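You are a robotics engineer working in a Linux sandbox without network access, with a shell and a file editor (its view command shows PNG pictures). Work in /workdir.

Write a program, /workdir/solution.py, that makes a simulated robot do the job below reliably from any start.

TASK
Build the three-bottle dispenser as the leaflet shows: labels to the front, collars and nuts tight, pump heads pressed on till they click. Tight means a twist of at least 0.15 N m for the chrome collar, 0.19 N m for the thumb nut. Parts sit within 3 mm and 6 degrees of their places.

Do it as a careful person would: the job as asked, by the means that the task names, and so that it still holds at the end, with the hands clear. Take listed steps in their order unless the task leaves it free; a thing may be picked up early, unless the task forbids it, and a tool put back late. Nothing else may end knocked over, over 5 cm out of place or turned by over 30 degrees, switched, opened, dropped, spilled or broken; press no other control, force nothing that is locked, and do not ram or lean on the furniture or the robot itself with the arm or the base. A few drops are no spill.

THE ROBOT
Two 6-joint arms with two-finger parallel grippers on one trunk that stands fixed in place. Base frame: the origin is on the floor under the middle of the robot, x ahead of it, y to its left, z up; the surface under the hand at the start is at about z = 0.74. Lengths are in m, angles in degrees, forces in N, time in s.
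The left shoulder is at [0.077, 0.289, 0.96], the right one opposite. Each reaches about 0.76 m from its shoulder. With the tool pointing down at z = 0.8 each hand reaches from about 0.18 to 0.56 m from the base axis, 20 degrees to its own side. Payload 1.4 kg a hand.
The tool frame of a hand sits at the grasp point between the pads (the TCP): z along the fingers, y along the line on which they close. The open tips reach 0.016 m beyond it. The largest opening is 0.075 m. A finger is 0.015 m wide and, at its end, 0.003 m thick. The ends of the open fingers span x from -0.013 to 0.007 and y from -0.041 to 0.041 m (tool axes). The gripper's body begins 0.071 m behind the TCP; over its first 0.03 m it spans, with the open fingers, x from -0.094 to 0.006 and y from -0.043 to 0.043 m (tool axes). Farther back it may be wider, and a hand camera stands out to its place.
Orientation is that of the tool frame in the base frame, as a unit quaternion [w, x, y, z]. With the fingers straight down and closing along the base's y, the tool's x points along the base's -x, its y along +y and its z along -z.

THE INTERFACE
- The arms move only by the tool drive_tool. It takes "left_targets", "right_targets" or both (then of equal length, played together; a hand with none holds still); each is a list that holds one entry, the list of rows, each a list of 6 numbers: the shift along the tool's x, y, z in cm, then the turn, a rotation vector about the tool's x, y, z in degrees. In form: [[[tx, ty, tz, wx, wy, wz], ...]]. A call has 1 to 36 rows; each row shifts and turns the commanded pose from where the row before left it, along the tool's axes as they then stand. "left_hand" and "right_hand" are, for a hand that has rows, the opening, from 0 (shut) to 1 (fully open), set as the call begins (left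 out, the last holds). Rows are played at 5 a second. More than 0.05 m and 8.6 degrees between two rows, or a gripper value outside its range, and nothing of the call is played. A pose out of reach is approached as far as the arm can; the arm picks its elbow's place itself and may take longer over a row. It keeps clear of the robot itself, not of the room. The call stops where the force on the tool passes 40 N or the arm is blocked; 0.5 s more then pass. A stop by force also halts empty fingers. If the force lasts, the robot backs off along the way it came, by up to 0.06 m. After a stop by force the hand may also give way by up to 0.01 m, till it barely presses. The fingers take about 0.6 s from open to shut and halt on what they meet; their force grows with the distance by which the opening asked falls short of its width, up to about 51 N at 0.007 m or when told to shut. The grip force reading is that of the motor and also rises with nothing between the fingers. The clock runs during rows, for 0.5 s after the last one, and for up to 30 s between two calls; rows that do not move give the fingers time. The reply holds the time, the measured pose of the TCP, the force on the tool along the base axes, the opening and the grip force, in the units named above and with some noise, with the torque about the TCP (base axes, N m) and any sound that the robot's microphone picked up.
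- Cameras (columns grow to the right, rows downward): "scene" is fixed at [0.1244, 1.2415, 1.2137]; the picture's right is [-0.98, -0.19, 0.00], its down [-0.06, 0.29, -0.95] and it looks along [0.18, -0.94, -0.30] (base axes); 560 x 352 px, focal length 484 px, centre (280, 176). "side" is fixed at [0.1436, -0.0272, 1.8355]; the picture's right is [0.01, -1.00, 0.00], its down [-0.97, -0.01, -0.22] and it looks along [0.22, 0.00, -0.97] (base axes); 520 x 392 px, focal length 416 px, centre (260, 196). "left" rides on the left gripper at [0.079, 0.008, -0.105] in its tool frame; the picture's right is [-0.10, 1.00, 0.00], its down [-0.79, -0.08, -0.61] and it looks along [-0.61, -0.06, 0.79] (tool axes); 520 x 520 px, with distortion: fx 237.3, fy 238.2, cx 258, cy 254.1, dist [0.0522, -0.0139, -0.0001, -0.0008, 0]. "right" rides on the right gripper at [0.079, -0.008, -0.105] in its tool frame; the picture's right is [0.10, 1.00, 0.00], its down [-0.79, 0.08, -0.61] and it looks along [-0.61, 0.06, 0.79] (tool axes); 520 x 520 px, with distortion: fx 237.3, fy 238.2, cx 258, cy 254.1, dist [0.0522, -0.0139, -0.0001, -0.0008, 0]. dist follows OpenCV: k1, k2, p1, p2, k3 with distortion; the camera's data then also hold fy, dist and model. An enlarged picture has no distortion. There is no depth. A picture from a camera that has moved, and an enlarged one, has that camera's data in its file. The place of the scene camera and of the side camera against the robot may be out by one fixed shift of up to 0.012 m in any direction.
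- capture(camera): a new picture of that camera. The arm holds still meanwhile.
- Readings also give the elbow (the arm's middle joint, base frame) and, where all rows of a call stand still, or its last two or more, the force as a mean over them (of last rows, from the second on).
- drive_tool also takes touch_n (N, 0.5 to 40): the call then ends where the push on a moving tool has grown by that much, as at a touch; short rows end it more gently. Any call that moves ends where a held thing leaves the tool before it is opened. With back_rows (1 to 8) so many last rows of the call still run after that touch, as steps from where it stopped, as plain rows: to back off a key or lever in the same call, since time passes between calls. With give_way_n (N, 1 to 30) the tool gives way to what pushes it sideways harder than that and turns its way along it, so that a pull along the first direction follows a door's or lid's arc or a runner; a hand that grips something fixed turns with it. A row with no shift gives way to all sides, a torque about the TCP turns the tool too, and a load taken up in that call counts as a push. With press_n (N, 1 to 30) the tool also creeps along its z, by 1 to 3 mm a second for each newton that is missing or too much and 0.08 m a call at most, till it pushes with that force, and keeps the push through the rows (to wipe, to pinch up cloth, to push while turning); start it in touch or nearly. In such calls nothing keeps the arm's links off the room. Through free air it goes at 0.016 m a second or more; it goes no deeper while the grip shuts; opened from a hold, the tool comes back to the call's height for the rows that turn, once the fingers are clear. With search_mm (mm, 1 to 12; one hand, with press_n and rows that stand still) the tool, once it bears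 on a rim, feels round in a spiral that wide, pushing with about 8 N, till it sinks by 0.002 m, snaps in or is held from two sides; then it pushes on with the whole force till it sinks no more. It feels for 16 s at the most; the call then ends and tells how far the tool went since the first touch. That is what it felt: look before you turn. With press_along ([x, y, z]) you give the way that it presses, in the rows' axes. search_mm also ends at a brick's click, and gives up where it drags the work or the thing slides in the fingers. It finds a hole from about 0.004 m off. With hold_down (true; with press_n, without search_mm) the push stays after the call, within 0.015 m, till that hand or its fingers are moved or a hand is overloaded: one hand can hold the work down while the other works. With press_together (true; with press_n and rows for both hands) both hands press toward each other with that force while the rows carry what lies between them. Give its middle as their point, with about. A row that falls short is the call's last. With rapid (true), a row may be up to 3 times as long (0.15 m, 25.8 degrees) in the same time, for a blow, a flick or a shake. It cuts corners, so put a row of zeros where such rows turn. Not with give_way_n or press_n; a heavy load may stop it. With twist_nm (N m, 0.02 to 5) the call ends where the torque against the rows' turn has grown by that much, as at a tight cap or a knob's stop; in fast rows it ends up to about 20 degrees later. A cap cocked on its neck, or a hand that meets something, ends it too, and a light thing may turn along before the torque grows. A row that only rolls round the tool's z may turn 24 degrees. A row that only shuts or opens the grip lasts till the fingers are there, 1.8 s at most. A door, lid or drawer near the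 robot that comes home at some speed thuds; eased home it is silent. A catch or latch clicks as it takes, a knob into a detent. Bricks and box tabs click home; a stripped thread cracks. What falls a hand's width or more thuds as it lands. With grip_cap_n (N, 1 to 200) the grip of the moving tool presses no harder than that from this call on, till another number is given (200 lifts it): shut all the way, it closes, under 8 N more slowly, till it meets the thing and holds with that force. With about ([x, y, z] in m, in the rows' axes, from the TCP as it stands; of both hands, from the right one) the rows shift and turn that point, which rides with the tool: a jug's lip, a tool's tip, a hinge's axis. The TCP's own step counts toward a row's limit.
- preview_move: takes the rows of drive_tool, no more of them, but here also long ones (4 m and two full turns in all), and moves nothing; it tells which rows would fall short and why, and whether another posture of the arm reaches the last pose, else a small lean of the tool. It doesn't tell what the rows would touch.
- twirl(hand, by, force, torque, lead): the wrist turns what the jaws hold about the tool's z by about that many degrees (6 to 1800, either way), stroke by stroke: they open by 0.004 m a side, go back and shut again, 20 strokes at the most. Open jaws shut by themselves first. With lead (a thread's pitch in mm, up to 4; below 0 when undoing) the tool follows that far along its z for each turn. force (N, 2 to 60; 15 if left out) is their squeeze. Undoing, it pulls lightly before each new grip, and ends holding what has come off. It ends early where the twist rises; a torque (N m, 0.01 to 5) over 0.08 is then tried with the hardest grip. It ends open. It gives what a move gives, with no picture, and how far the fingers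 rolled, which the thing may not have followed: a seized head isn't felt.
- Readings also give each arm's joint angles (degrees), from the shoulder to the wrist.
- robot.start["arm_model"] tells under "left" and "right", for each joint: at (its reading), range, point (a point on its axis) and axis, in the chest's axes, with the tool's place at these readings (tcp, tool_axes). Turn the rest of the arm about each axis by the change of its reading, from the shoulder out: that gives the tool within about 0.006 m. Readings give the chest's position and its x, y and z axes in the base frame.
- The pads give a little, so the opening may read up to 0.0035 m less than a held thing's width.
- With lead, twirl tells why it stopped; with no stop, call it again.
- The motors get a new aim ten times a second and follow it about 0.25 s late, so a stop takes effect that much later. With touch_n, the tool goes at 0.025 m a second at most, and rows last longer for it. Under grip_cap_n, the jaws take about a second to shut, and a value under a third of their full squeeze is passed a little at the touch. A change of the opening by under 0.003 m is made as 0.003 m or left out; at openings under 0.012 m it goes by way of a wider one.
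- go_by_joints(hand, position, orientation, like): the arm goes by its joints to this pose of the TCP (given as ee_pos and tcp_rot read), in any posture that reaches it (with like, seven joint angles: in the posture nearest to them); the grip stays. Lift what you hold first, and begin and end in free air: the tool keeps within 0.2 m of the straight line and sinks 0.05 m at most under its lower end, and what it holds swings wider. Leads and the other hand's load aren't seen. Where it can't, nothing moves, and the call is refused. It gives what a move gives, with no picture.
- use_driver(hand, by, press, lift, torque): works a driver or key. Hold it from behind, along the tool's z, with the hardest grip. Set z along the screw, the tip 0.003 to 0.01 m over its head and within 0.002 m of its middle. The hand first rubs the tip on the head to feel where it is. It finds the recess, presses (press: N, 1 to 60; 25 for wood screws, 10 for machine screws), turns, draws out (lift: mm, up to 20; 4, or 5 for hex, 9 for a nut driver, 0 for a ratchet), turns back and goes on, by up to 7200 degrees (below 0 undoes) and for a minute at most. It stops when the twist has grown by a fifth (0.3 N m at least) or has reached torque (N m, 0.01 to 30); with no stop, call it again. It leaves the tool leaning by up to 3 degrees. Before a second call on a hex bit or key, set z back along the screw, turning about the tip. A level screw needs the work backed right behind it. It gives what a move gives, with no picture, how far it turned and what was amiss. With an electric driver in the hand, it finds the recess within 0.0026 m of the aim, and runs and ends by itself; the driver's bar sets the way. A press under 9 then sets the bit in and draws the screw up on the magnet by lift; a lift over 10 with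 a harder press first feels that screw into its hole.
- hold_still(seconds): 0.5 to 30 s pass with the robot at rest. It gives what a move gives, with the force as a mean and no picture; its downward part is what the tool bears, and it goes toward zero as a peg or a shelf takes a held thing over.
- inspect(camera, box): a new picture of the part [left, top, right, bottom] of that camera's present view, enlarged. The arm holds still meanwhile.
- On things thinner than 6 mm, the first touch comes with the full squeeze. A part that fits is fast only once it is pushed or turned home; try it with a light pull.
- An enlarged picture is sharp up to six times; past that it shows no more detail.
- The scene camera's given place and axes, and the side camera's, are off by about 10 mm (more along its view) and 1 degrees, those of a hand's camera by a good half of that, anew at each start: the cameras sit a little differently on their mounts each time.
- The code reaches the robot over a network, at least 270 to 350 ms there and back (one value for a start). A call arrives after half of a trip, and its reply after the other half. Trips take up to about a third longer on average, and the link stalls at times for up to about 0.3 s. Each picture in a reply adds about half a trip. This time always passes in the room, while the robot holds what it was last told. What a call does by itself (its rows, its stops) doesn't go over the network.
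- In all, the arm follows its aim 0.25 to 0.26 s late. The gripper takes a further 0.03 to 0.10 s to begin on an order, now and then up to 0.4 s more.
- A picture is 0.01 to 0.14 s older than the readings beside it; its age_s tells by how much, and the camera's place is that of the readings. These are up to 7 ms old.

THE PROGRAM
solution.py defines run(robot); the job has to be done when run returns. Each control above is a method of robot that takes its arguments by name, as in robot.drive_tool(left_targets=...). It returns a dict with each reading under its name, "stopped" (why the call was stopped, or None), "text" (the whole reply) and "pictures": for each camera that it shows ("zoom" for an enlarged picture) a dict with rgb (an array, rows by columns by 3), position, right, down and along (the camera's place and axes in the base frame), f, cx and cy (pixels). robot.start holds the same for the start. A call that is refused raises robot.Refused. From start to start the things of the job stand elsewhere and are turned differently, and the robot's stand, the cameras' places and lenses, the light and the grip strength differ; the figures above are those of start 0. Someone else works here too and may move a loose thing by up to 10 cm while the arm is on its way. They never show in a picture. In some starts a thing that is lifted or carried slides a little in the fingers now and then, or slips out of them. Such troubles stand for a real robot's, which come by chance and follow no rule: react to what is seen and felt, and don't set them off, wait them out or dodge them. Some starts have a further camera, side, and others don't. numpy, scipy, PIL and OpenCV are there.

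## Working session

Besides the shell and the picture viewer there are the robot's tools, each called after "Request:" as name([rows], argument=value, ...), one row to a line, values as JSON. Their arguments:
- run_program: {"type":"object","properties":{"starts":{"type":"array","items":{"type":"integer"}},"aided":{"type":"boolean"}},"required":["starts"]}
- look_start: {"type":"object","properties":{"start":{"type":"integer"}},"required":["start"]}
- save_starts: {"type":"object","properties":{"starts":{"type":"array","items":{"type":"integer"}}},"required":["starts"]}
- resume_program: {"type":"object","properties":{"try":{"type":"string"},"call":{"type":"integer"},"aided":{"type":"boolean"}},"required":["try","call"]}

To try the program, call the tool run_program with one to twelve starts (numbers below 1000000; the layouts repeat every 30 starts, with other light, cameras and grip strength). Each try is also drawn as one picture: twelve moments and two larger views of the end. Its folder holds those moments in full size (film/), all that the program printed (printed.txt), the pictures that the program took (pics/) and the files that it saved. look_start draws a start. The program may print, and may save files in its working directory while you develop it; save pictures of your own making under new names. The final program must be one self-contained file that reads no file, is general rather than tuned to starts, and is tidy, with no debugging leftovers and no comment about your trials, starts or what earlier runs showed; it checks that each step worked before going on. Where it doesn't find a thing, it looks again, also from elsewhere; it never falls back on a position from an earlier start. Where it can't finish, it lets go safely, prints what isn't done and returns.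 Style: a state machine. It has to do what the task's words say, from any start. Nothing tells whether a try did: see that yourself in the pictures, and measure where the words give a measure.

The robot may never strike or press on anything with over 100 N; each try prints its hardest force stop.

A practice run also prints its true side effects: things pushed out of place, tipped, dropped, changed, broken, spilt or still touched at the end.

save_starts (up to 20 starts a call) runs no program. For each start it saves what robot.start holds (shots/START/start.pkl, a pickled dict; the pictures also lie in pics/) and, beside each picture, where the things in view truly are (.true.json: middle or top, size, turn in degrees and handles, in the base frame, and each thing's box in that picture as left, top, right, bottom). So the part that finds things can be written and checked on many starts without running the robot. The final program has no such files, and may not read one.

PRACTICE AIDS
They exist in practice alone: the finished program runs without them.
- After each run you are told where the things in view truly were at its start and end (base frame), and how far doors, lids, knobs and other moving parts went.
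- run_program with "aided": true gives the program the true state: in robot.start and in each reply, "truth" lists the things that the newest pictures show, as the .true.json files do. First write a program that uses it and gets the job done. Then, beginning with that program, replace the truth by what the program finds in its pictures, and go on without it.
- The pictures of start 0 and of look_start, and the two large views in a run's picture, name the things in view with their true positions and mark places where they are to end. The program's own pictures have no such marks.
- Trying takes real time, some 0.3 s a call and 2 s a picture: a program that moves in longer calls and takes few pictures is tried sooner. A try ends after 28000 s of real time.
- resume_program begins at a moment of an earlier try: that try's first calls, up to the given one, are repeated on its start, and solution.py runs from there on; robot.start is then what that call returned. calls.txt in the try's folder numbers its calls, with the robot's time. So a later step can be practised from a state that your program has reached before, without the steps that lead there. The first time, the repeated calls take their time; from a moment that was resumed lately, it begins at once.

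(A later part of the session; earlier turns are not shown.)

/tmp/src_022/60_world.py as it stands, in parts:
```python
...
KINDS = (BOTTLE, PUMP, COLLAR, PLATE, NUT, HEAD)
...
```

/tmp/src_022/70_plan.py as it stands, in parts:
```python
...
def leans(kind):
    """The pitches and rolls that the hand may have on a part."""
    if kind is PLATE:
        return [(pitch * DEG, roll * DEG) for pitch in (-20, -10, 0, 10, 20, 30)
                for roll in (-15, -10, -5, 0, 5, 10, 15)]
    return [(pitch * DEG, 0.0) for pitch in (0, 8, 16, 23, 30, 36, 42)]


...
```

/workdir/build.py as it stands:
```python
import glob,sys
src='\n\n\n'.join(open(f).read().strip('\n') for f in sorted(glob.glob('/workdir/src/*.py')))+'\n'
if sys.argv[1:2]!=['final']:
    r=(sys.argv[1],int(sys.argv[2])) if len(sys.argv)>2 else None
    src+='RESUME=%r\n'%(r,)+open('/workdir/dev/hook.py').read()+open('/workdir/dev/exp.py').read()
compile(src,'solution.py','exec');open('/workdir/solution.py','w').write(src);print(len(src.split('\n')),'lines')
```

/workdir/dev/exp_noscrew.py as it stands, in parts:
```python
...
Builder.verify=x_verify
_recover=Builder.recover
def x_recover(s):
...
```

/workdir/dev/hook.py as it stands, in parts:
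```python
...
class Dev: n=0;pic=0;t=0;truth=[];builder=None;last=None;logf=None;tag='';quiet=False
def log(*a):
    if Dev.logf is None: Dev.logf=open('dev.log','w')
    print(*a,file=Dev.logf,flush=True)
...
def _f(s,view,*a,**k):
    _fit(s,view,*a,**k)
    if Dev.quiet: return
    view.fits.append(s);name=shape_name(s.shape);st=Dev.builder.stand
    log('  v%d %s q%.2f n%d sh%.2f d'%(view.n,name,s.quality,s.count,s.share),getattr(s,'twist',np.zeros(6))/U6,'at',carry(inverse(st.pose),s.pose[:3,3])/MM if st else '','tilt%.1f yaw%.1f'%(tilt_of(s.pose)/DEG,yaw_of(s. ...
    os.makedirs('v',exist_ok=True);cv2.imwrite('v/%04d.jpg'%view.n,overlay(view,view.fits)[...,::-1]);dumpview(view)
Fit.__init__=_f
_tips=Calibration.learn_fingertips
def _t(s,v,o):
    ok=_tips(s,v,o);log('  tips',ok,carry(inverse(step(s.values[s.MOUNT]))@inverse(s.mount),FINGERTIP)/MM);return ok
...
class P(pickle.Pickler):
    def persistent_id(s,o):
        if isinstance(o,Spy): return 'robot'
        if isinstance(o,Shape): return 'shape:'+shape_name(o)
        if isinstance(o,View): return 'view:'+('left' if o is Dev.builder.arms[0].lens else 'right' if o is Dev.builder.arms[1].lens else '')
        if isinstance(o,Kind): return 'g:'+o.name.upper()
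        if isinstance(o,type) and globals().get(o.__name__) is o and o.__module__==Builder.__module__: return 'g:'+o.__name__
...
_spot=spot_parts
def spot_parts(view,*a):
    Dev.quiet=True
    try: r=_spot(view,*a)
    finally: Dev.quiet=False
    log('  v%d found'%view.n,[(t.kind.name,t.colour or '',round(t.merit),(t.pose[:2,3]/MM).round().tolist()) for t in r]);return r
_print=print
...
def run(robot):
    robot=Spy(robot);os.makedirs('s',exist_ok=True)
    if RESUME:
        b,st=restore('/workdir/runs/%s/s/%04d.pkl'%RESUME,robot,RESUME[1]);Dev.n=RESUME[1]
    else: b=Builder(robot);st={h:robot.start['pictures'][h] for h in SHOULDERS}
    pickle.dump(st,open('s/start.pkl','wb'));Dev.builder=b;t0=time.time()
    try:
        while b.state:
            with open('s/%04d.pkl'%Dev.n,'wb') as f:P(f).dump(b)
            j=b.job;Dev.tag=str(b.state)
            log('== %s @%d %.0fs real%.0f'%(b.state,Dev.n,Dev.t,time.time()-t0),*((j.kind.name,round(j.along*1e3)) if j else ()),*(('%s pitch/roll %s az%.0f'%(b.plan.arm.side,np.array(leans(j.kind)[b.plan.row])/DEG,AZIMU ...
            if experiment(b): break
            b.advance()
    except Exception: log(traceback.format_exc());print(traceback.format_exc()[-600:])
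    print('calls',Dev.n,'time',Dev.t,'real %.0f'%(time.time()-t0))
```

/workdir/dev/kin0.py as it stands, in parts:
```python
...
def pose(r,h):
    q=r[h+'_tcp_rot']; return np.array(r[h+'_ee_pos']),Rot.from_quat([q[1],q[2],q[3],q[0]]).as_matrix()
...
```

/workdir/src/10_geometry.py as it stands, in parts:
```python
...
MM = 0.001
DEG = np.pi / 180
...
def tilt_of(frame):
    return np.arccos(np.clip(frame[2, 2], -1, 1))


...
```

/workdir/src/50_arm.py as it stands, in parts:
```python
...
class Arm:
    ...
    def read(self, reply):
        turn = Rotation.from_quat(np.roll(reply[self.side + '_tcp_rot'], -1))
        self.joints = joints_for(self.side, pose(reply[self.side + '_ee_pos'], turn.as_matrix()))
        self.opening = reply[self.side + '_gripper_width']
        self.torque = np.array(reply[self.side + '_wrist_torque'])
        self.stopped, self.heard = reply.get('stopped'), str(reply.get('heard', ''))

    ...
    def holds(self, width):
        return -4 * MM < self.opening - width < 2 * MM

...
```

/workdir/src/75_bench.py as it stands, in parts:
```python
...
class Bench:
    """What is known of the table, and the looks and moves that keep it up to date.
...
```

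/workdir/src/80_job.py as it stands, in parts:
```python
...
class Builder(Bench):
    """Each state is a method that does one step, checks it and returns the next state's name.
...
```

```bash
cd /workdir && cat src/40_kinematics.py src/50_arm.py; cat dev/ed.py dev/t22.py dev/t12.py dev/t32.py dev/t31.py
```

```text
# ---------------------------------------------------------------------------- kinematics

SHOULDERS = {'left': np.array([0.06, 0.3, 0.96]), 'right': np.array([0.06, -0.3, 0.96])}
JOINT_AXES = np.array([[0, 0, 1], [0, 1, 0], [0, 1, 0], [0, 1, 0], [-1, 0, 0], [0, 0, -1]], float)
JOINT_POINTS = np.array([[0, 0, 0], [0.02, 0, 0], [0.02, 0, 0.264], [0.265, 0, 0.324],
                         [0.265, 0, 0.25], [0.265, 0, 0.25]])
JOINT_ZERO = np.array([0, 0, 90, 90, 0, 0]) * DEG
TOOL_AT_ZERO = pose((0.221, 0, 0.0837), hand_axes(0, 0))
JOINT_LOW = np.array([-120, -60, 27, -80, -75, -114]) * DEG
JOINT_HIGH = np.array([120, 114, 168, 86, 75, 114]) * DEG
UPPER_ARM, FOREARM, FOREARM_BEND = 0.264, np.hypot(0.245, 0.06), np.arctan2(0.06, 0.245)


def forward(side, joints):
    frame = pose(SHOULDERS[side])
    for axis, point, angle in zip(JOINT_AXES, JOINT_POINTS, joints - JOINT_ZERO):
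        frame = frame @ about(point, axis * angle)
    return frame @ TOOL_AT_ZERO


def joints_for(side, tool):
    """The joint angles for a tool pose; out of reach, the elbow comes out straight."""
    wrist = carry(tool, (-0.044, 0, -0.1663)) - SHOULDERS[side]
    base = np.arctan2(wrist[1], wrist[0])
    axes = rotation(-UP * base) @ tool[:3, :3]
    swing, pitch = np.arcsin(np.clip(-axes[1, 2], -1, 1)), np.arctan2(axes[0, 2], -axes[2, 2])
    out = np.hypot(*wrist[:2]) - 0.02 - 0.074 * np.sin(pitch)
    high = wrist[2] + 0.074 * np.cos(pitch)
    bend = np.arccos(np.clip((out ** 2 + high ** 2 - UPPER_ARM ** 2 - FOREARM ** 2)
                             / (2 * UPPER_ARM * FOREARM), -1, 1))
    shoulder = np.arctan2(out, high) - np.arctan2(FOREARM * np.sin(bend),
                                                  UPPER_ARM + FOREARM * np.cos(bend))
    elbow = bend + FOREARM_BEND
    roll = np.arctan2(*(hand_axes(0, pitch, -swing).T @ axes)[1::-1, 0])
    return np.array([base, shoulder, elbow, np.pi - pitch - shoulder - elbow, swing, roll])


def bending(joints):
    """Rough moments of the arm's weight about its joints, in N m."""
    upper = np.sin(joints[1])
    fore = np.sin(joints[1] + joints[2] - FOREARM_BEND)
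    hand = np.sin(joints[1:4].sum())
    wrist = 1.6 * hand * np.cos(joints[4]) - 0.25 * np.cos(joints[1:4].sum()) * np.cos(joints[5])
    elbow = wrist + 5 * fore
    return np.array([0, elbow + 8.5 * upper, elbow, wrist,
                     -0.4 * np.sin(joints[4]) + 0.25 * np.sin(joints[5]), 0])


class Calibration:
    """Where a hand's camera truly is, given what the motors read. A Kalman filter learns the
    joints' offsets and sag, the seat of the arm and of the camera, and the joints' play, which
    only holds near the last posture."""

    OFFSET, SAG, BASE, MOUNT, PLAY = (slice(6 * i, 6 * i + 6) for i in range(5))
    DOUBT = np.r_[np.array([1, 1, 1, 2.5, 2, 2]) * DEG,
                  np.array([0, 0.08, 0.1, 0.6, 0.6, 0]) * DEG,
                  0.03, 0.03, 0.008, 0.6 * DEG, 0.8 * DEG, 3 * DEG,
                  [5 * MM] * 3, [1.2 * DEG] * 3,
                  np.array([0.22, 0.1, 0.1, 0.2, 0.2, 0.2]) * DEG]

    def __init__(self, side, mount):
        self.side, self.mount = side, mount
        self.values = np.zeros(30)
        self.covariance = np.diag(self.DOUBT ** 2)
        self.posture = np.zeros(6)

    def nearness(self, joints):
        return np.exp(-(np.linalg.norm(joints - self.posture) / (40 * DEG)) ** 2)

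    def seat(self, values):
        shoulder = pose(SHOULDERS[self.side])
        return shoulder @ step(values[self.BASE]) @ inverse(shoulder)

    def error(self, joints, values):
        return (values[self.OFFSET] + values[self.SAG] * bending(joints)
                + values[self.PLAY] * self.nearness(joints))

    def tool(self, joints, values=None):
        values = self.values if values is None else values
        return self.seat(values) @ forward(self.side, joints + self.error(joints, values))

    def camera(self, joints, values=None):
        values = self.values if values is None else values
        return self.tool(joints, values) @ self.mount @ step(values[self.MOUNT])

    def joints(self, tool):
        """What the motors read when the tool truly has this pose."""
        true = joints_for(self.side, inverse(self.seat(self.values)) @ tool)
        return true - self.error(true - self.error(true, self.values), self.values)

    def moved_to(self, joints):
        """A copy for a look from this posture, where the play is unknown again."""
        moved, keep = copy.copy(self), np.ones(30)
        keep[self.PLAY] = 0
        moved.values, moved.posture = self.values * keep, joints
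        moved.covariance = (self.covariance * np.outer(keep, keep)
                            + np.diag((1 - keep) * self.DOUBT ** 2))
        return moved

    def slopes(self, pivot):
        """How the world seems to shift, and to turn about the pivot, with each value."""
        camera, centre = self.camera(self.posture), pose(pivot)
        return np.array([twist_of(inverse(centre) @ camera @ inverse(
            self.camera(self.posture, self.values + unit * 1e-5)) @ centre) / 1e-5
            for unit in np.eye(30)]).T

    def learn(self, slopes, twist, information):
        expected = slopes @ self.covariance @ slopes.T
        gain = self.covariance @ slopes.T @ np.linalg.inv(expected)
        left = np.linalg.inv(np.linalg.inv(expected) + information)
        self.values = self.values + gain @ twist
        self.covariance = self.covariance - gain @ (expected - left) @ gain.T

    def learn_fingertips(self, views, opening):
        """Sets the camera right against the fingers. They stand still in these pictures while
        what lies behind them changes. Returns whether they were made out."""
        view, light = views[0], np.max([view.light.max(2) for view in views], 0)
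        tips = np.array([(FINGERTIP + (0, opening / 2, 0)) * (1, side, 1) for side in (-1, 1)])

        def expected(values):
            view.pose = self.mount @ step(values[self.MOUNT])
            return view.project(tips).ravel()

        found = [fingertip(light, pixel, inward, view.scale(tips[0]))
                 for pixel, inward in zip(expected(self.values).reshape(2, 2), (1, -1))]
        if any(pixel is None for pixel in found):
            return False
        slopes = np.array([expected(self.values + unit * 1e-5) - expected(self.values)
                           for unit in np.eye(30)]).T / 1e-5
        gain = self.covariance @ slopes.T @ np.linalg.inv(
            slopes @ self.covariance @ slopes.T + np.eye(4) * (0.15 * MM * view.scale(tips[0])) ** 2)
        self.values = self.values + gain @ (np.ravel(found) - expected(self.values))
        self.covariance = self.covariance - gain @ slopes @ self.covariance
        return True
# ---------------------------------------------------------------------------------- arms

RUN_UP = np.array([1.1, 0, 0, 0, 1.4, 1.4]) * DEG
RISE = 0.012


class Trouble(Exception):
    """A step did not work as it should."""


def strain(joints):
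    """Grows as joints near their limits, and is infinite beyond them."""
    room = np.minimum(joints - JOINT_LOW, JOINT_HIGH - joints)
    return np.exp(-room / (10 * DEG)).sum() if room.min() > 2 * DEG else np.inf


class Arm:
    """Moves a hand to true poses, making up for the calibration."""

    def __init__(self, robot, side):
        self.robot, self.side = robot, side
        self.read(robot.start)
        self.aim = self.joints      # the posture that was asked for last
        self.troubled = []          # the tool's poses of grasps that went wrong
        self.lens = View(robot.start['pictures'][side])
        self.calibration = Calibration(side, inverse(forward(side, self.joints)) @ self.lens.pose)

    def read(self, reply):
        turn = Rotation.from_quat(np.roll(reply[self.side + '_tcp_rot'], -1))
        self.joints = joints_for(self.side, pose(reply[self.side + '_ee_pos'], turn.as_matrix()))
        self.opening = reply[self.side + '_gripper_width']
        self.torque = np.array(reply[self.side + '_wrist_torque'])
        self.stopped, self.heard = reply.get('stopped'), str(reply.get('heard', ''))

    @property
    def tool(self):
        return self.calibration.tool(self.joints)

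    @property
    def azimuth(self):
        return np.arctan2(-self.tool[0, 1], self.tool[1, 1])

    def posture(self, tool):
        return self.calibration.joints(tool)

    def distrust(self, tool):
        """Grows for a pose like those in which this hand had trouble."""
        return sum(3 * np.exp(-(np.linalg.norm(rotation_vector(inverse(tool) @ other)) / (15 * DEG)) ** 2)
                   for other in self.troubled if distance(tool, other) < 0.03)

    def follow(self, path, opening=None, rest=2, **options):
        """Plays a list of postures and rests for some rows. Returns whether it was stopped."""
        path, pace = [self.aim, *path], 2.9 if options.get('rapid') else 1
        tools = [forward(self.side, self.aim)]
        for joints in path[1:]:
            tools += line_between(tools[-1], forward(self.side, joints), pace * 0.048, pace * 8.5 * DEG)
        rows = [(twist_of(inverse(last) @ tool) / np.repeat([0.01, DEG], 3)).tolist()
                for last, tool in zip(tools, tools[1:])] + [[0.0] * 6] * rest
        if opening is not None:
            options[self.side + '_hand'] = float(min(opening / FULL_OPENING, 1))
        for first in range(0, len(rows), 36):
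            options[self.side + '_targets'] = [rows[first:first + 36]]
            self.read(self.robot.drive_tool(**options))
            if self.stopped:
                break
        self.aim = self.joints if self.stopped or 'press_n' in options else path[-1]
        return bool(self.stopped)

    def line(self, start, goal, stride):
        return [self.posture(tool) for tool in line_between(start, goal, stride, 5 * DEG)]

    def move(self, goal, stride=0.012, **options):
        """Goes straight to a pose. Returns whether it was stopped."""
        return self.follow(self.line(self.calibration.tool(self.aim), goal, stride), **options)

    def arrive(self, goal, rise=RISE, way=None, opening=None):
        """Comes down to a pose from above, always by the same run-up of the joints, so that their
        friction and play come out the same each time. way leads to the top of the descent."""
        top = lifted(goal, rise)
        if way is None:
            way = self.line(self.calibration.tool(self.aim), top, 0.015)
        path = way[:-1] + [way[-1] - RUN_UP / 2] + [way[-1] - RUN_UP] * 2 + [way[-1]]
        if self.follow(path + self.line(top, goal, 0.008), opening):
            raise Trouble('the %s hand met something' % self.side)
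        self.aim = self.joints

    def nudge(self, goal):
        """Corrects the pose by a small step, which adds to those before it until the joints give."""
        self.aim = self.joints
        self.move(goal, rest=3)

    def press(self, force, seconds, **options):
        """Pushes straight down."""
        lower = forward(self.side, self.posture(lifted(self.tool, -0.03)))
        way = carry(inverse(forward(self.side, self.joints)), lower[:3, 3])
        self.follow([], rest=int(5 * seconds), press_n=force,
                    press_along=(way / np.linalg.norm(way)).tolist(), **options)

    def grip(self, opening, force=200):
        self.follow([], opening, rest=5 if opening == 0 else 2, grip_cap_n=force)

    def holds(self, width):
        return -4 * MM < self.opening - width < 2 * MM

    def window(self, points):
        """The square of the camera's picture that holds these points."""
        self.lens.pose = self.calibration.camera(self.joints)
        pixels, size = self.lens.project(points), self.lens.size.min()
        half = np.clip(np.ptp(pixels, axis=0).max() * 0.56 + 10, size / 12, size / 2 - 1)
        middle = np.clip((pixels.min(0) + pixels.max(0)) / 2, half, size - half)
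        return np.r_[middle - half, middle + half].astype(int).tolist()

    def look(self, points=None, window=None):
        """A picture from the hand's camera: all of it, or enlarged on the points or the window."""
        if points is None and window is None:
            view = View(self.robot.capture(camera=self.side)['pictures'][self.side])
        else:
            reply = self.robot.inspect(camera=self.side, box=window or self.window(points))
            view = View(reply['pictures']['zoom'])
        self.joints = joints_for(self.side, view.pose @ inverse(self.calibration.mount))
        return self.correct(view)

    def correct(self, view):
        view.pose = self.calibration.camera(self.joints)
        view.hand = hand_solids(self.tool, self.opening)
        return view


def edit(f,*pairs):
    f='/workdir/src/'+[x for x in __import__('os').listdir('/workdir/src') if x.startswith(str(f))][0]
    s=open(f).read()
    for a,b in zip(pairs[::2],pairs[1::2]):
        assert s.count(a)==1,(s.count(a),a)
        s=s.replace(a,b)
    open(f,'w').write(s)
exec(open('/workdir/dev/lib.py').read())
import time
src=open('/workdir/dev/hook.py').read()
def load_state(run,n):
    st=pickle.load(open('/workdir/runs/%s/s/start.pkl'%run,'rb'))
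    class Un(pickle.Unpickler):
        def persistent_load(s,i):
            if i=='robot':return None
            k,v=i.split(':')
            if k=='view':return View(st[v]) if v else None
            if k=='shape':return globals()[v] if v.isupper() else globals()[v.upper()].shape
            return globals()[v]
    return Un(open('/workdir/runs/%s/s/%04d.pkl'%(run,n),'rb')).load()
def states(run,name):
    return [int(l.split()[2][1:]) for l in open('/workdir/runs/%s/dev.log'%run) if l.startswith('== '+name+' ')]
if __name__=='__main__':
  for run in sys.argv[1:]:
    for n in states(run,'bring')[:15]:
        b=load_state(run,n)
        if b.state!='bring': continue
        b.follow_load();t0=time.time();arm=b.arm
        down=max(0,b.load.pose[2,3]-b.plan.origin[2,3]-b.load.kind.draw);arm.aim=arm.posture(lifted(arm.tool,-down))
        try: p=route(arm,lifted(b.aim(b.plan.drop+.006),RISE),hand_points(arm.opening),carry(b.held,b.load.kind.points),b.things(b.load))
        except Trouble as e: print(run,n,b.load.kind.name,e);continue
        P=np.array([(arm.calibration.tool(j)@b.held)[:3,3] for j in p])
        print(n,b.load.kind.name,'%.1fs'%(time.time()-t0),' '.join('%d'%z for z in (P[:,2]-TABLE)/MM),'gap %.0f'%(min(t.gap(carry(arm.calibration.tool(j),np.vstack([hand_points(arm.opening),carry(b.held,b.load.kind.points)]))) for j in p for t in b.things(b.load))/MM))
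exec(open('/workdir/dev/lib.py').read())
import os
def views(run,tag):
    out=[]
    for f in sorted(glob.glob('/workdir/runs/%s/v/*.pkl'%run)):
        if pickle.load(open(f,'rb'))['state']==tag: out.append(load_view(run,int(os.path.basename(f)[:4])))
    return out
def run_truth(run):
    out=[]
    for f in sorted(glob.glob('/workdir/runs/%s/v/*.pkl'%run))[::-1]:
        for t in pickle.load(open(f,'rb'))['truth']:
            if not any(o['name']==t['name'] and np.linalg.norm(np.subtract(o['centre'],t['centre']))<.004 for o in out): out.append(t)
    return out
if __name__=='__main__':
    ims=[]
    for n in sys.argv[2].split(','):
        ims+=[cv2.resize(v.rgb,None,fx=float(sys.argv[4]),fy=float(sys.argv[4]),interpolation=cv2.INTER_AREA) for v in views('019_start'+n,sys.argv[1])]
    save('/workdir/pics/m.png',ims,int(sys.argv[3]))
exec(open('/workdir/dev/t22.py').read().split("if __name__")[0])
class R:
    class Refused(Exception): pass
def fake(n):
    r=R();r.start=pickle.load(open('/workdir/shots/%d/start.pkl'%n,'rb'));b=Builder(r)
    L=[]
    for t in layout(n):
        if not any(o['name']==t['name'] and np.linalg.norm(np.subtract(o['centre'],t['centre']))<.01 for o in L): L.append(t)
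    st=[t for t in L if 'stand' in t['name']]
    if not st: st=[dict(centre=np.array(t['centre'])-(.11,.3,0)) for t in L if 'plate' in t['name']]
    if not st: return None
    b.stand=Thing(STAND,upright((*st[0]['centre'][:2],TABLE)));b.jobs=leaflet(['green','orange','blue'])
    b.loose=[part(kind_of(t['name']),true_pose(t),true_colour(t['name']) if 'bottle' in t['name'] else None) for t in L if kind_of(t['name'])]
    for t in b.loose: t.label_known=True
    b.easel=Thing(EASEL,b.stand.pose);b.furniture+=[b.stand,b.easel];m=b.missing;b.missing=lambda:set();b.search();b.missing=m
    for a in b.arms:
        def arrive(goal,rise=0,way=None,opening=None,a=a):
            a.aim=a.joints=a.posture(goal);a.opening=opening or a.opening
        a.arrive=arrive
    return b
def step_job(b):
    t0=time.time();st=b.choose();dt=time.time()-t0;p=b.plan;th=p.thing
    b.use(p.arm);b.travel(lifted(p.grasp(),HOVER),p.hold.width+SPARE);a=b.arm
    a.arrive(p.grasp());a.opening=p.hold.width;b.load,b.held=th,inverse(a.tool)@th.pose;a.arrive(lifted(a.tool,clearance(th.kind,th.pose)))
    b.travel(b.aim(p.drop+.006));a.arrive(lifted(b.aim(0),.04));b.load=None;th.pose=p.goal
    if p.seated: b.loose.remove(th);b.built.append(th);b.job.thing=th;th.pose=b.seat(b.job)
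    return '%s%s%d/%d%s:%.0f%s'%(th.kind.name[0],a.side[0].upper(),round(p.hold.leans[p.row,0]/DEG),round(AZIMUTHS[p.column]/DEG),'h%d'%th.kind.holds.index(p.hold) if p.hold is not th.kind.hold else '',p.cost,'' if p.seated else '>%.0f'%(tilt_of(p.goal)/DEG))+('(%.0fs)'%dt if dt>8 else '')
if __name__=='__main__':
  for n in map(int,sys.argv[1:]):
    b=fake(n)
    if not b: print(n,'no stand');continue
    out=[]
    while b.open_jobs():
        j=b.open_jobs()[0]
        if not any(map(j.takes,b.loose)): j.thing=1;out.append('-');continue
        try: out.append(step_job(b))
        except Trouble as e: out.append('!!%s'%e);b.load=None;j.thing=1
    print(n,' '.join(out),flush=True)
exec(open('/workdir/dev/t12.py').read().split("if __name__")[0])
exec(open('/workdir/dev/t22.py').read().split("if __name__")[0].split('\n',1)[1])
ims=[]
for run in sys.argv[1:]:
    for v in views(run,'dropped'):
        n=max(k for k in states(run,'recover') if k<v.n);b=load_state(run,n);kind=b.job.kind
        tr=[t for t in v.d['truth'] if t.get('tilt',0)>10 and kind_of(t['name']) is kind]
        b.follow_load();c=np.r_[b.load.pose[:2,3],TABLE];b.loose.remove(b.load)
        t0=time.time();f=spot_parts(v,c,[kind],[kind],b.bodies(*b.loose))
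        print(run,v.n,kind.name,'%.1fs'%(time.time()-t0),[(t['centre'],t['tilt']) for t in tr])
        for t in sorted(f,key=lambda t:-t.merit): print('    ',t.colour or '',round(t.merit),carry(t.pose,(t.low+t.high)/2)*1000,'tilt %.0f'%(tilt_of(t.pose)/DEG),'low %.1f'%(carry(t.pose,kind.points)[:,2].min()*1000-740))
        pts=[carry(t.pose,kind.shape.outline(carry(inverse(t.pose),v.pose[:3,3]))[:,:3]) for t in apart(f)]
        ims.append(cv2.resize(overlay(v,pts=np.vstack(pts) if pts else None),(400,400),interpolation=cv2.INTER_AREA))
save('/workdir/pics/m.png',ims,5)
```

```bash
cd /workdir && python3 - <<'E'
s=open('dev/hook.py').read()
s=s.replace("""def spot_parts(view,*a):
    Dev.quiet=True
    try: r=_spot(view,*a)
    finally: Dev.quiet=False
    log('  v%d found'%view.n,[(t.kind.name,t.colour or '',round(t.merit),(t.pose[:2,3]/MM).round().tolist()) for t in r]);return r""",
"""def spot_parts(scan,*a):
    Dev.quiet=True
    try: r=_spot(scan,*a)
    finally: Dev.quiet=False
    if r: log('  v%d found'%scan.view.n,[(t.kind.name,t.colour or '',round(t.merit),(t.pose[:2,3]/MM).round().tolist(),round(tilt_of(t.pose)/DEG)) for t in r])
    return r
_check=Bench.check_load
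def _c(s,*a):
    Dev.slides=0
    return _check(s,*a)
Bench.check_load=_c""")
s=s.replace("""    if Dev.quiet: return
""","""    if Dev.quiet: return
    if sys._getframe(1).f_code.co_name=='fit_after':
        Dev.slides+=1
        if Dev.slides==1: Dev.best=s.quality
        elif s.quality<Dev.best+.07: return
        else: Dev.best=s.quality-.07+1e-3;log('  slide:')
""")
s=s.replace("np.array(leans(j.kind)[b.plan.row])/DEG","b.plan.hold.leans[b.plan.row]/DEG")
s=s.replace("""        if isinstance(o,Kind): return""","""        if isinstance(o,Hold): return next('hold:%s.%d'%(k.name.upper(),k.holds.index(o)) for k in KINDS if o in k.holds)
        if isinstance(o,Kind): return""")
s=s.replace("""            if k=='shape':""","""            if k=='hold':return globals()[v.split('.')[0]].holds[int(v.split('.')[1])]
            if k=='shape':""")
open('dev/hook.py','w').write(s)
s=open('dev/t22.py').read()
s=s.replace("""            if k=='shape':""","""            if k=='hold':return globals()[v.split('.')[0]].holds[int(v.split('.')[1])]
            if k=='shape':""")
open('dev/t22.py','w').write(s)
s=open('dev/exp_noscrew.py').read().split('_recover=Builder.recover')[0].replace('2200','3000')
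open('dev/exp_noscrew.py','w').write(s)
E
cp dev/exp_noscrew.py dev/exp.py; python3 build.py; cat dev/lib.py | head -40; export OMP_NUM_THREADS=1; (python3 dev/t32.py 9 & python3 dev/t32.py 12; wait)
```

```text
2142 lines
import glob,pickle,sys,json
for _f in sorted(glob.glob('/workdir/src/*.py')): exec(compile(open(_f).read(),_f,'exec'))
np.set_printoptions(precision=2,suppress=True,linewidth=170)
def overlay(v,fits=(),sc=1,pts=None):
    im=cv2.resize(v.rgb,None,fx=sc,fy=sc,interpolation=cv2.INTER_CUBIC)
    def dot(u,c):
        if abs(u).max()<5000: cv2.circle(im,tuple(np.round(((u+.5)*sc-.5)*16).astype(int)),16,c,-1,cv2.LINE_AA,4)
    for f in fits:
        if f.quality>0:
            for u,m in zip(v.project(carry(f.pose,f.local)),f.matched): dot(u,(0,255,255) if m else (255,0,0))
    if pts is not None:
        for u in v.project(pts): dot(u,(255,0,255))
    return im
def save(f,ims,cols):
    h=max(i.shape[0] for i in ims);w=max(i.shape[1] for i in ims);M=np.zeros((h*((len(ims)+cols-1)//cols),w*cols,3),np.uint8)
    for k,i in enumerate(ims): M[k//cols*h:k//cols*h+i.shape[0],k%cols*w:k%cols*w+i.shape[1]]=i
    cv2.imwrite(f,M[...,::-1])
def load_view(run,n):
    d=pickle.load(open('/workdir/runs/%s/v/%04d.pkl'%(run,n),'rb'));P=d['pose']
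    v=View(dict(right=P[:3,0],down=P[:3,1],along=P[:3,2],position=P[:3,3],f=d['focal'][0],fy=d['focal'][1],cx=d['centre'][0]+.5,cy=d['centre'][1]+.5,dist=d['dist'],rgb=cv2.imread('/workdir/runs/%s/v/%04d.png'%(run,n))[...,::-1]))
    v.hand=hand_solids(d['tool'],d['opening']) if d['tool'] is not None else [];v.d=d;v.n=n
    return v
exec(open('/workdir/dev/truth.py').read())
12 bL8/-45:0 bL8/0:0 bL16/-75:1 pR30/45:3 pR23/0:3 pR23/45:3 cR30/105:4 cR23/30:4 cR30/30:4 pL10/-90:6 nL16/75:3 nR16/45:3 hR30/30:2 hR23/30:1 hR16/30:1
9 bL0/60:1 bL0/-120:0 bL8/-15:0 pR36/75:3 pR23/75:2 pR23/75:2 cL23/-45:3 cR23/-150:4 cR8/105:4 pL0/-90:6 nL23/-90:3 nR-10/60:4 hL8/0:1 hL30/30:2 hR8/30:2
```

```bash
cd /workdir && cat src/20_shapes.py src/30_vision.py
```

```text
# -------------------------------------------------------------------------------- shapes

class Shape:
    """The edges and solids of a thing. Its sizes are given in millimetres."""

    def __init__(self, spacing):
        self.spacing = spacing * MM
        self.edges = np.zeros((0, 6))       # points, each with the edge's direction
        self.tubes = []                     # round walls: their outline depends on the eye
        self.solids = []

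    def samples(self, start, end):
        length = np.linalg.norm(end - start)
        count = max(2, round(length / self.spacing))
        share = (np.arange(count)[:, None] + 0.5) / count
        return np.c_[start + share * (end - start), np.tile((end - start) / length, (count, 1))]

    def path(self, *corners):
        corners = np.array(corners) * MM
        self.edges = np.vstack([self.edges] + list(map(self.samples, corners, corners[1:])))
        return self

    def rectangle(self, xs, ys, zs):
        a, b, d, c = box_corners(xs, ys, zs)
        return self.path(a, b, c, d, a)

    def ring(self, radius, z, centre=(0, 0)):
        count = max(12, round(2 * np.pi * radius * MM / self.spacing))
        self.edges = np.vstack([self.edges, np.c_[
            circle_points(radius, z, centre, count) * MM,
            circle_points(1, 0, count=count)[:, [1, 0, 2]] * [-1, 1, 0]]])
        return self

    def block(self, xs, ys, zs):
        self.solids.append(Solid(np.array(box_corners(xs, ys, zs)) * MM))
        return self

    def rounded_block(self, xs, ys, zs, radius):
        inner = np.array(box_corners(*[(a + radius, b - radius) for a, b in (xs, ys, zs)])) * MM
        self.tubes += [(inner[i], inner[i + bit], radius * MM, radius * MM)
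                       for i in range(8) for bit in (1, 2, 4) if not i & bit]
        around = np.array([p for p in box_corners(*[(-1, 0, 1)] * 3) if any(p)])
        around = around / np.linalg.norm(around, axis=1, keepdims=True) * radius * MM
        self.solids.append(Solid((inner[:, None] + around).reshape(-1, 3)))
        return self

    def cone(self, radii, low, high, centre=(0, 0)):
        self.solids.append(Solid(np.vstack([circle_points(radius, z, centre)
                                            for radius, z in zip(radii, (low, high))]) * MM))
        self.tubes.append((np.r_[centre, low] * MM, np.r_[centre, high] * MM,
                           radii[0] * MM, radii[1] * MM))
        return self

    def cylinder(self, radius, low, high, centre=(0, 0)):
        return self.cone((radius, radius), low, high, centre)

    def outline(self, eye):
        """The edge points that the shape itself does not hide from the eye."""
        found = [self.edges]
        for start, end, first, second in self.tubes:
            length = np.linalg.norm(end - start)
            axis = (end - start) / length
            along = (eye - start) @ axis
            toward = eye - start - axis * along
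            away = np.linalg.norm(toward) + 1e-9
            ratio = (first + (second - first) * along / length) / away
            for turn in (-1, 1) if abs(ratio) < 1 else ():
                side = rotation(axis * turn * np.arccos(ratio)) @ toward / away
                found.append(self.samples(start + first * side, end + second * side))
        found = np.vstack(found)
        for solid in self.solids:
            found = found[solid.entry(eye, found[:, :3], -0.1 * MM) == 1]
        return found


POCKETS = (62, 0, -62)
POSTS = (116, -116)


def stand_shape():
    shape = Shape(5).block((-38, 38), (-132, 132), (0, 24))
    for z in (0, 24):
        shape.rectangle((-38, 38), (-132, 132), (z,))
    for x, y, _ in box_corners((-38, 38), (-132, 132), (0,)):
        shape.path((x, y, 0), (x, y, 24))
    for y in POCKETS:
        shape.rectangle((-34.8, -27.8), (y - 23, y + 23), (24,))
        shape.rectangle((-38,), (y - 26, y + 26), (4.7, 18.1))
    for centre in [(0, y) for y in POSTS]:
        shape.cylinder(6.9, 24, 92, centre).ring(6.9, 92, centre)
        shape.cylinder(3.9, 92, 108.5, centre).ring(3.9, 108.5, centre)
    return shape


def bottle_shape():
    shape = Shape(2.5).rounded_block((-22, 22), (-22, 22), (0, 81), 3.6)
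    shape.rectangle((-22,), (-18, 18), (26, 72.5)).block((-8, 8), (-8, 8), (81, 97))
    return shape.cylinder(11.9, 86, 96).ring(11.9, 96).ring(7.2, 97.5)


def pump_shape():
    shape = Shape(1.5).cylinder(2.65, 0.5, 41.7).ring(2.65, 0.5).cone((2.65, 6), 41.7, 47.7)
    shape.cylinder(6, 47.7, 68).cylinder(11.05, 68, 69.5).ring(11.05, 69.5)
    shape.cylinder(7, 69.5, 82).ring(7, 82).cone((7, 6), 82, 83).ring(6, 83)
    return shape.cylinder(4, 83, 97).ring(4, 97).cone((4, 3), 97, 98).ring(3, 98)


def collar_shape():
    return Shape(2).cylinder(15.8, 0, 13.5).ring(15.8, 0).ring(14.9, 15).ring(7.6, 15)


def nut_shape():
    shape = Shape(2).cylinder(7.9, 0, 4.3).ring(7.9, 0).cylinder(12.9, 4.3, 13).ring(12.9, 4.3)
    return shape.ring(12.2, 14).ring(4.35, 14)


def head_shape():
    shape = Shape(1.5).cylinder(10.9, 0, 10.8).ring(10.9, 0)
    shape.cylinder(13, 10.8, 19.45).ring(13, 10.8).ring(13, 19.45)
    shape.cone((13, 11.5), 19.45, 21).ring(11.5, 21)
    return shape.rounded_block((-31.9, -10), (-3.87, 3.87), (13.1, 19.4), 1.7)


def plate_shape():
    shape = Shape(4).block((-25, 25), (-132, 132), (0, 4)).rectangle((-25, 25), (-132, 132), (4,))
    for y in POCKETS:
        shape.ring(18.7, 4, (0, y))
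    for y in POSTS:
        shape.ring(4.6, 4, (0, y))
    return shape


STAND = stand_shape()
LABEL = np.mgrid[-22:-21, -13:14:3, 31:69:4].reshape(3, -1).T * MM
DECK = Shape(5).block((-200, 168), (-445, 445), (800, 864))
UNSEEN = Shape(5).block((165, 900), (-900, 900), (700, 860))    # the table, until it is surveyed
RACK = Shape(5).block((-24, 24), (-32, 32), (-6, 67))       # around one pump
EASEL = Shape(5)                                            # where the leaflet may lean
EASEL.solids.append(Solid(np.array(box_corners((170, 500), (-300, 300), (0,))
                                   + box_corners((330, 500), (-300, 300), (280,))) * MM))


def finger_solids(side):
    """One finger in the tool's frame, with its pad at y = 0."""
    levels = [(16, -5.5, 2.2), (-4, -26, 7), (-40, -66, 22), (-52, -100, 27), (-68, -100, 27)]
    slices = [box_corners((back, 6), (0, side * thick), (z,)) for z, back, thick in levels]
    return [Solid(np.array(a + b) * MM) for a, b in zip(slices, slices[1:])]


FINGERS = {side: finger_solids(side) for side in (-1, 1)}
PALM = box((-0.100, 0.010), (-0.048, 0.048), (-0.092, -0.058))
WRIST = Solid(np.vstack([circle_points(0.033, z, (-0.044, 0), 8) for z in (-0.092, -0.2)]))
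CAMERA = box((0.068, 0.104), (-0.026, 0.026), (-0.138, -0.100))
EYE = np.array([0.079, 0, -0.105])
FINGERTIP = np.array([5.5, 0, 16]) * MM       # the corner that the hand's camera sees as the tip
FULL_OPENING = 0.075


def hand_solids(tool, opening):
    """The fingers and the palm, as a list of (pose, solids)."""
    return [(tool, [PALM])] + [(tool @ pose((0, side * opening / 2, 0)), FINGERS[side])
                               for side in (-1, 1)]


FINGER_POINTS = {side: np.vstack([solid.surface(spacing * MM) for solid, spacing
                                  in zip(FINGERS[side], (4, 8, 14, 14))]) for side in (-1, 1)}
BODY_POINTS = np.vstack([solid.surface(16 * MM) for solid in (PALM, WRIST, CAMERA)])


def hand_points(opening):
    """Points all over the hand, in the tool's frame."""
    return np.vstack([BODY_POINTS] + [FINGER_POINTS[side] + (0, side * opening / 2, 0)
                                      for side in (-1, 1)])


OPEN_HAND = hand_points(FULL_OPENING)
# -------------------------------------------------------------------------------- vision

def sample(image, pixels):
    """The image's values at these pixels (an array of any shape, by 2); zero outside of it."""
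    flat = pixels.reshape(-1, 2).astype(np.float32)
    padded = np.resize(flat, (len(flat) // 512 + 1, 512, 2))
    values = cv2.remap(image, padded, None, cv2.INTER_LINEAR).reshape(-1, *image.shape[2:])
    return values[:len(flat)].reshape(pixels.shape[:-1] + image.shape[2:])


def hidden(eye, points, bodies):
    """Which points the bodies, each a pose and a list of solids, hide from the eye."""
    covered = np.zeros(len(points), bool)
    for frame, solids in bodies:
        back = inverse(frame)
        for solid in solids:
            covered |= solid.entry(carry(back, eye), carry(back, points), 0.7 * MM) < 1
    return covered


class View:
    """A picture with its lens. Its pose is the camera's as read, until the arm corrects it."""

    def __init__(self, picture):
        axes = np.array([picture['right'], picture['down'], picture['along']]).T
        self.pose = pose(picture['position'], Rotation.from_matrix(axes).as_matrix())
        self.focal = np.array([picture['f'], picture.get('fy', picture['f'])])
        self.centre = np.array([picture['cx'], picture['cy']]) - 0.5
        self.dist = np.array(picture.get('dist', np.zeros(5)), float)
        self.rgb = np.ascontiguousarray(picture['rgb'])
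        self.size = np.array(self.rgb.shape[1::-1])
        self.light = cv2.GaussianBlur((self.rgb.astype(np.float32) / 255) ** 2, (0, 0), 0.7)
        self.hand = []

    def project(self, points):
        local = carry(inverse(self.pose), points)
        depth = np.maximum(local[..., 2], 1e-3)
        x, y = local[..., 0] / depth, local[..., 1] / depth
        square = np.minimum(x * x + y * y, 3)
        k1, k2, p1, p2 = self.dist[:4]
        gain = 1 + k1 * square + k2 * square ** 2
        return np.stack([x * gain + 2 * p1 * x * y + p2 * (square + 2 * x * x),
                         y * gain + 2 * p2 * x * y + p1 * (square + 2 * y * y)],
                        -1) * self.focal + self.centre

    def rays(self, pixels):
        """Directions through these pixels, in the camera's own axes."""
        flat = ((np.array(pixels, float) - self.centre) / self.focal).reshape(-1, 1, 2)
        flat = cv2.undistortPoints(flat, np.eye(3), self.dist).reshape(-1, 2)
        return np.c_[flat, np.ones(len(flat))]

    def sees(self, points, others=()):
        """Which points lie in the picture, clear of the hand and of the other things."""
        pixels = self.project(points)
        inside = ((pixels > 4) & (pixels < self.size - 5)).all(1)
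        return inside & ~hidden(self.pose[:3, 3], points, [*self.hand, *others])

    def scale(self, point):
        """Pixels to the metre at that point."""
        return self.focal[0] / max(carry(inverse(self.pose), point)[2], 0.02)


class Edges:
    """What a picture shows across the outline of a shape at a given pose."""

    def __init__(self, view, shape, frame, pivot, others, reach):
        local = shape.outline(carry(inverse(frame), view.pose[:3, 3]))
        points, along = carry(frame, local[:, :3]), local[:, 3:] @ frame[:3, :3].T
        seen = view.sees(points, others)
        self.share = seen.mean()
        self.local, points, along = local[seen, :3], points[seen], along[seen]
        self.pixels = view.project(points)
        slopes = np.stack([view.project(points + axis * 1e-5) - self.pixels
                           for axis in np.eye(3)], -1) / 1e-5
        tangent = np.einsum('nij,nj->ni', slopes, along)
        tangent /= np.linalg.norm(tangent, axis=1, keepdims=True) + 1e-9
        normal = tangent[:, ::-1] * [1, -1]
        push = np.einsum('ni,nij->nj', normal, slopes)
        self.jacobian = np.c_[push, np.cross(points - pivot, push)]
        self.noise = np.hypot(0.35, 0.12 * MM * np.linalg.norm(push, axis=1))
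        self.offsets = np.arange(-int(reach) - 2, int(reach) + 2.1, 0.5)
        across = self.pixels[:, None] + self.offsets[:, None] * normal[:, None]
        profile = sum(sample(view.light, across + side * tangent[:, None])
                      for side in (-1.5, 0, 1.5)) / 3
        self.offsets = self.offsets[2:-2]
        change = profile[:, 4:] - profile[:, :-4]
        self.slope = np.linalg.norm(change, axis=2)
        self.contrast = np.linalg.norm(change / (profile[:, 4:] + profile[:, :-4] + 0.03), axis=2)

    def scores(self, twists, slack):
        """How well the outline would lie on edges after each of these small moves."""
        strength = (self.contrast / (self.contrast + 0.15)).astype(np.float32)
        strength = cv2.dilate(strength, np.ones((1, 2 * int(slack) + 1)))
        strength = cv2.GaussianBlur(strength, (4 * int(slack) + 3, 1), 0)
        index = np.round((twists @ self.jacobian.T - self.offsets[0]) * 2).astype(int)
        index = np.clip(index, 0, len(self.offsets) - 1)
        return strength[np.arange(len(strength)), index].sum(1)

    def nearest(self, reach):
        """For each point, the offset of the edge beside it and whether it is distinct."""
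        slope = self.slope
        peak = (slope[:, 1:-1] >= slope[:, :-2]) & (slope[:, 1:-1] > slope[:, 2:])
        merit = peak * np.sqrt(self.contrast[:, 1:-1]) * np.exp(
            -0.5 * (self.offsets[1:-1] / reach) ** 2)
        rows, best = np.arange(len(slope)), merit.argmax(1) + 1
        before, top, after = (slope[rows, best + shift] for shift in (-1, 0, 1))
        offset = self.offsets[best] + 0.25 * (before - after) / np.minimum(
            before - 2 * top + after, -1e-9)
        return offset, (merit.max(1) > 0) & (self.contrast[rows, best] > 0.045)


class Fit:
    """The pose of a shape that puts its outline on the edges in a picture.

    spread holds, as columns, the moves (shift and turn about the pivot) by which the guess may
    be off, each one standard deviation long. quality is the share of the visible outline that
    found its edge.
    """

    def __init__(self, view, shape, guess, spread, others=(), pivot=None):
        self.view, self.shape, self.guess, self.others = view, shape, guess, others
        self.spread = np.diag(spread) if np.ndim(spread) == 1 else spread
        self.spread = self.spread[:, self.spread.any(0)]
        self.pivot = guess[:3, 3] if pivot is None else pivot
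        self.pose, self.quality, self.share, self.count = guess, 0.0, 0.0, 0
        self.amounts = np.zeros(self.spread.shape[1])
        edges = self.edges(2)
        if len(edges.local) < 12:
            return
        width = np.percentile(np.linalg.norm(edges.jacobian @ self.spread, axis=1), 85)
        self.search(1.5 * width)
        self.search(min(1.5 * width, 9 * np.median(edges.noise)))
        self.refine()

    def edges(self, reach):
        twist = self.spread @ self.amounts
        self.pose = pose(twist[:3]) @ about(self.pivot, twist[3:]) @ self.guess
        return Edges(self.view, self.shape, self.pose, self.pivot + twist[:3], self.others, reach)

    def search(self, width):
        """Tries many moves of about this many pixels, and narrows down on the best."""
        edges, size = self.edges(min(2.4 * width + 3, 110)), len(self.amounts)
        slope, random = edges.jacobian @ self.spread, np.random.default_rng(0)
        best, count = np.zeros((1, size)), len(slope)
        if not count:
            return
        for share in (1, 0.35, 0.2, 0.12, 0.07):
            scatter = np.linalg.cholesky(np.linalg.inv(
                2 * slope.T @ slope / count / (share * width) ** 2 + np.eye(size) / 4))
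            pool = np.repeat(best, 1000 // len(best), 0)
            pool += random.normal(size=pool.shape) @ scatter.T * random.random((len(pool), 1))
            score = edges.scores(pool @ self.spread.T, 0.3 * share * width) / count
            score -= 0.004 * ((pool + self.amounts) ** 2).sum(1)
            best = pool[np.argsort(-score)[:25]]
        self.amounts = self.amounts + best[0]

    def refine(self):
        for loose in (6, 4, 3, 2, 1.5, 1.5):
            edges = self.edges(12)
            if len(edges.local) < 12:
                self.quality = 0.0
                return
            offset, distinct = edges.nearest(1 + loose * np.median(edges.noise))
            slope = edges.jacobian @ self.spread
            change = np.zeros(len(self.amounts))
            for _ in range(4):
                miss = (offset - slope @ change) / edges.noise
                weight = distinct / edges.noise ** 2 / (1 + (miss / loose) ** 2) ** 2 / 4
                normal = slope.T @ (weight[:, None] * slope) + np.eye(len(change))
                change = np.linalg.solve(normal, slope.T @ (weight * offset) - self.amounts)
            self.amounts = self.amounts + change
        self.information = edges.jacobian.T @ (weight[:, None] * edges.jacobian)
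        self.matched = distinct & (np.abs(miss) < 2.5)
        self.local, self.share = edges.local, edges.share
        self.quality, self.count = self.matched.mean(), self.matched.sum()
        self.twist = self.spread @ self.amounts
        self.edges(2)


def fingertip(light, expected, inward, scale):
    """The pixel of a fingertip's inner corner, or None if it does not stand out clearly."""
    reach, fine = int(16 * MM * scale), 8
    corner = np.maximum(expected.round().astype(int) - reach, 0)
    patch = light[corner[1]:corner[1] + 2 * reach, corner[0]:corner[0] + 2 * reach]
    patch = cv2.resize(patch, None, fx=fine, fy=fine, interpolation=cv2.INTER_CUBIC)
    dark, bright = np.percentile(patch[-fine:], 5), np.median(patch)
    labels = cv2.connectedComponents((patch < 0.6 * dark + 0.4 * bright).astype(np.uint8))[1]
    rows, columns = np.nonzero(labels == labels[-1, patch[-1].argmin()])
    across = columns[rows == rows.min() + int(1.5 * MM * scale * fine)]
    if rows.min() == 0 or not len(across) or not 3.2 < np.ptp(across) / fine / scale / MM < 5:
        return None
    edge = inward * ((inward * across).max() + 0.5)
    return corner + (np.array([edge + 0.5, rows.min()]) / fine - 0.5)
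```

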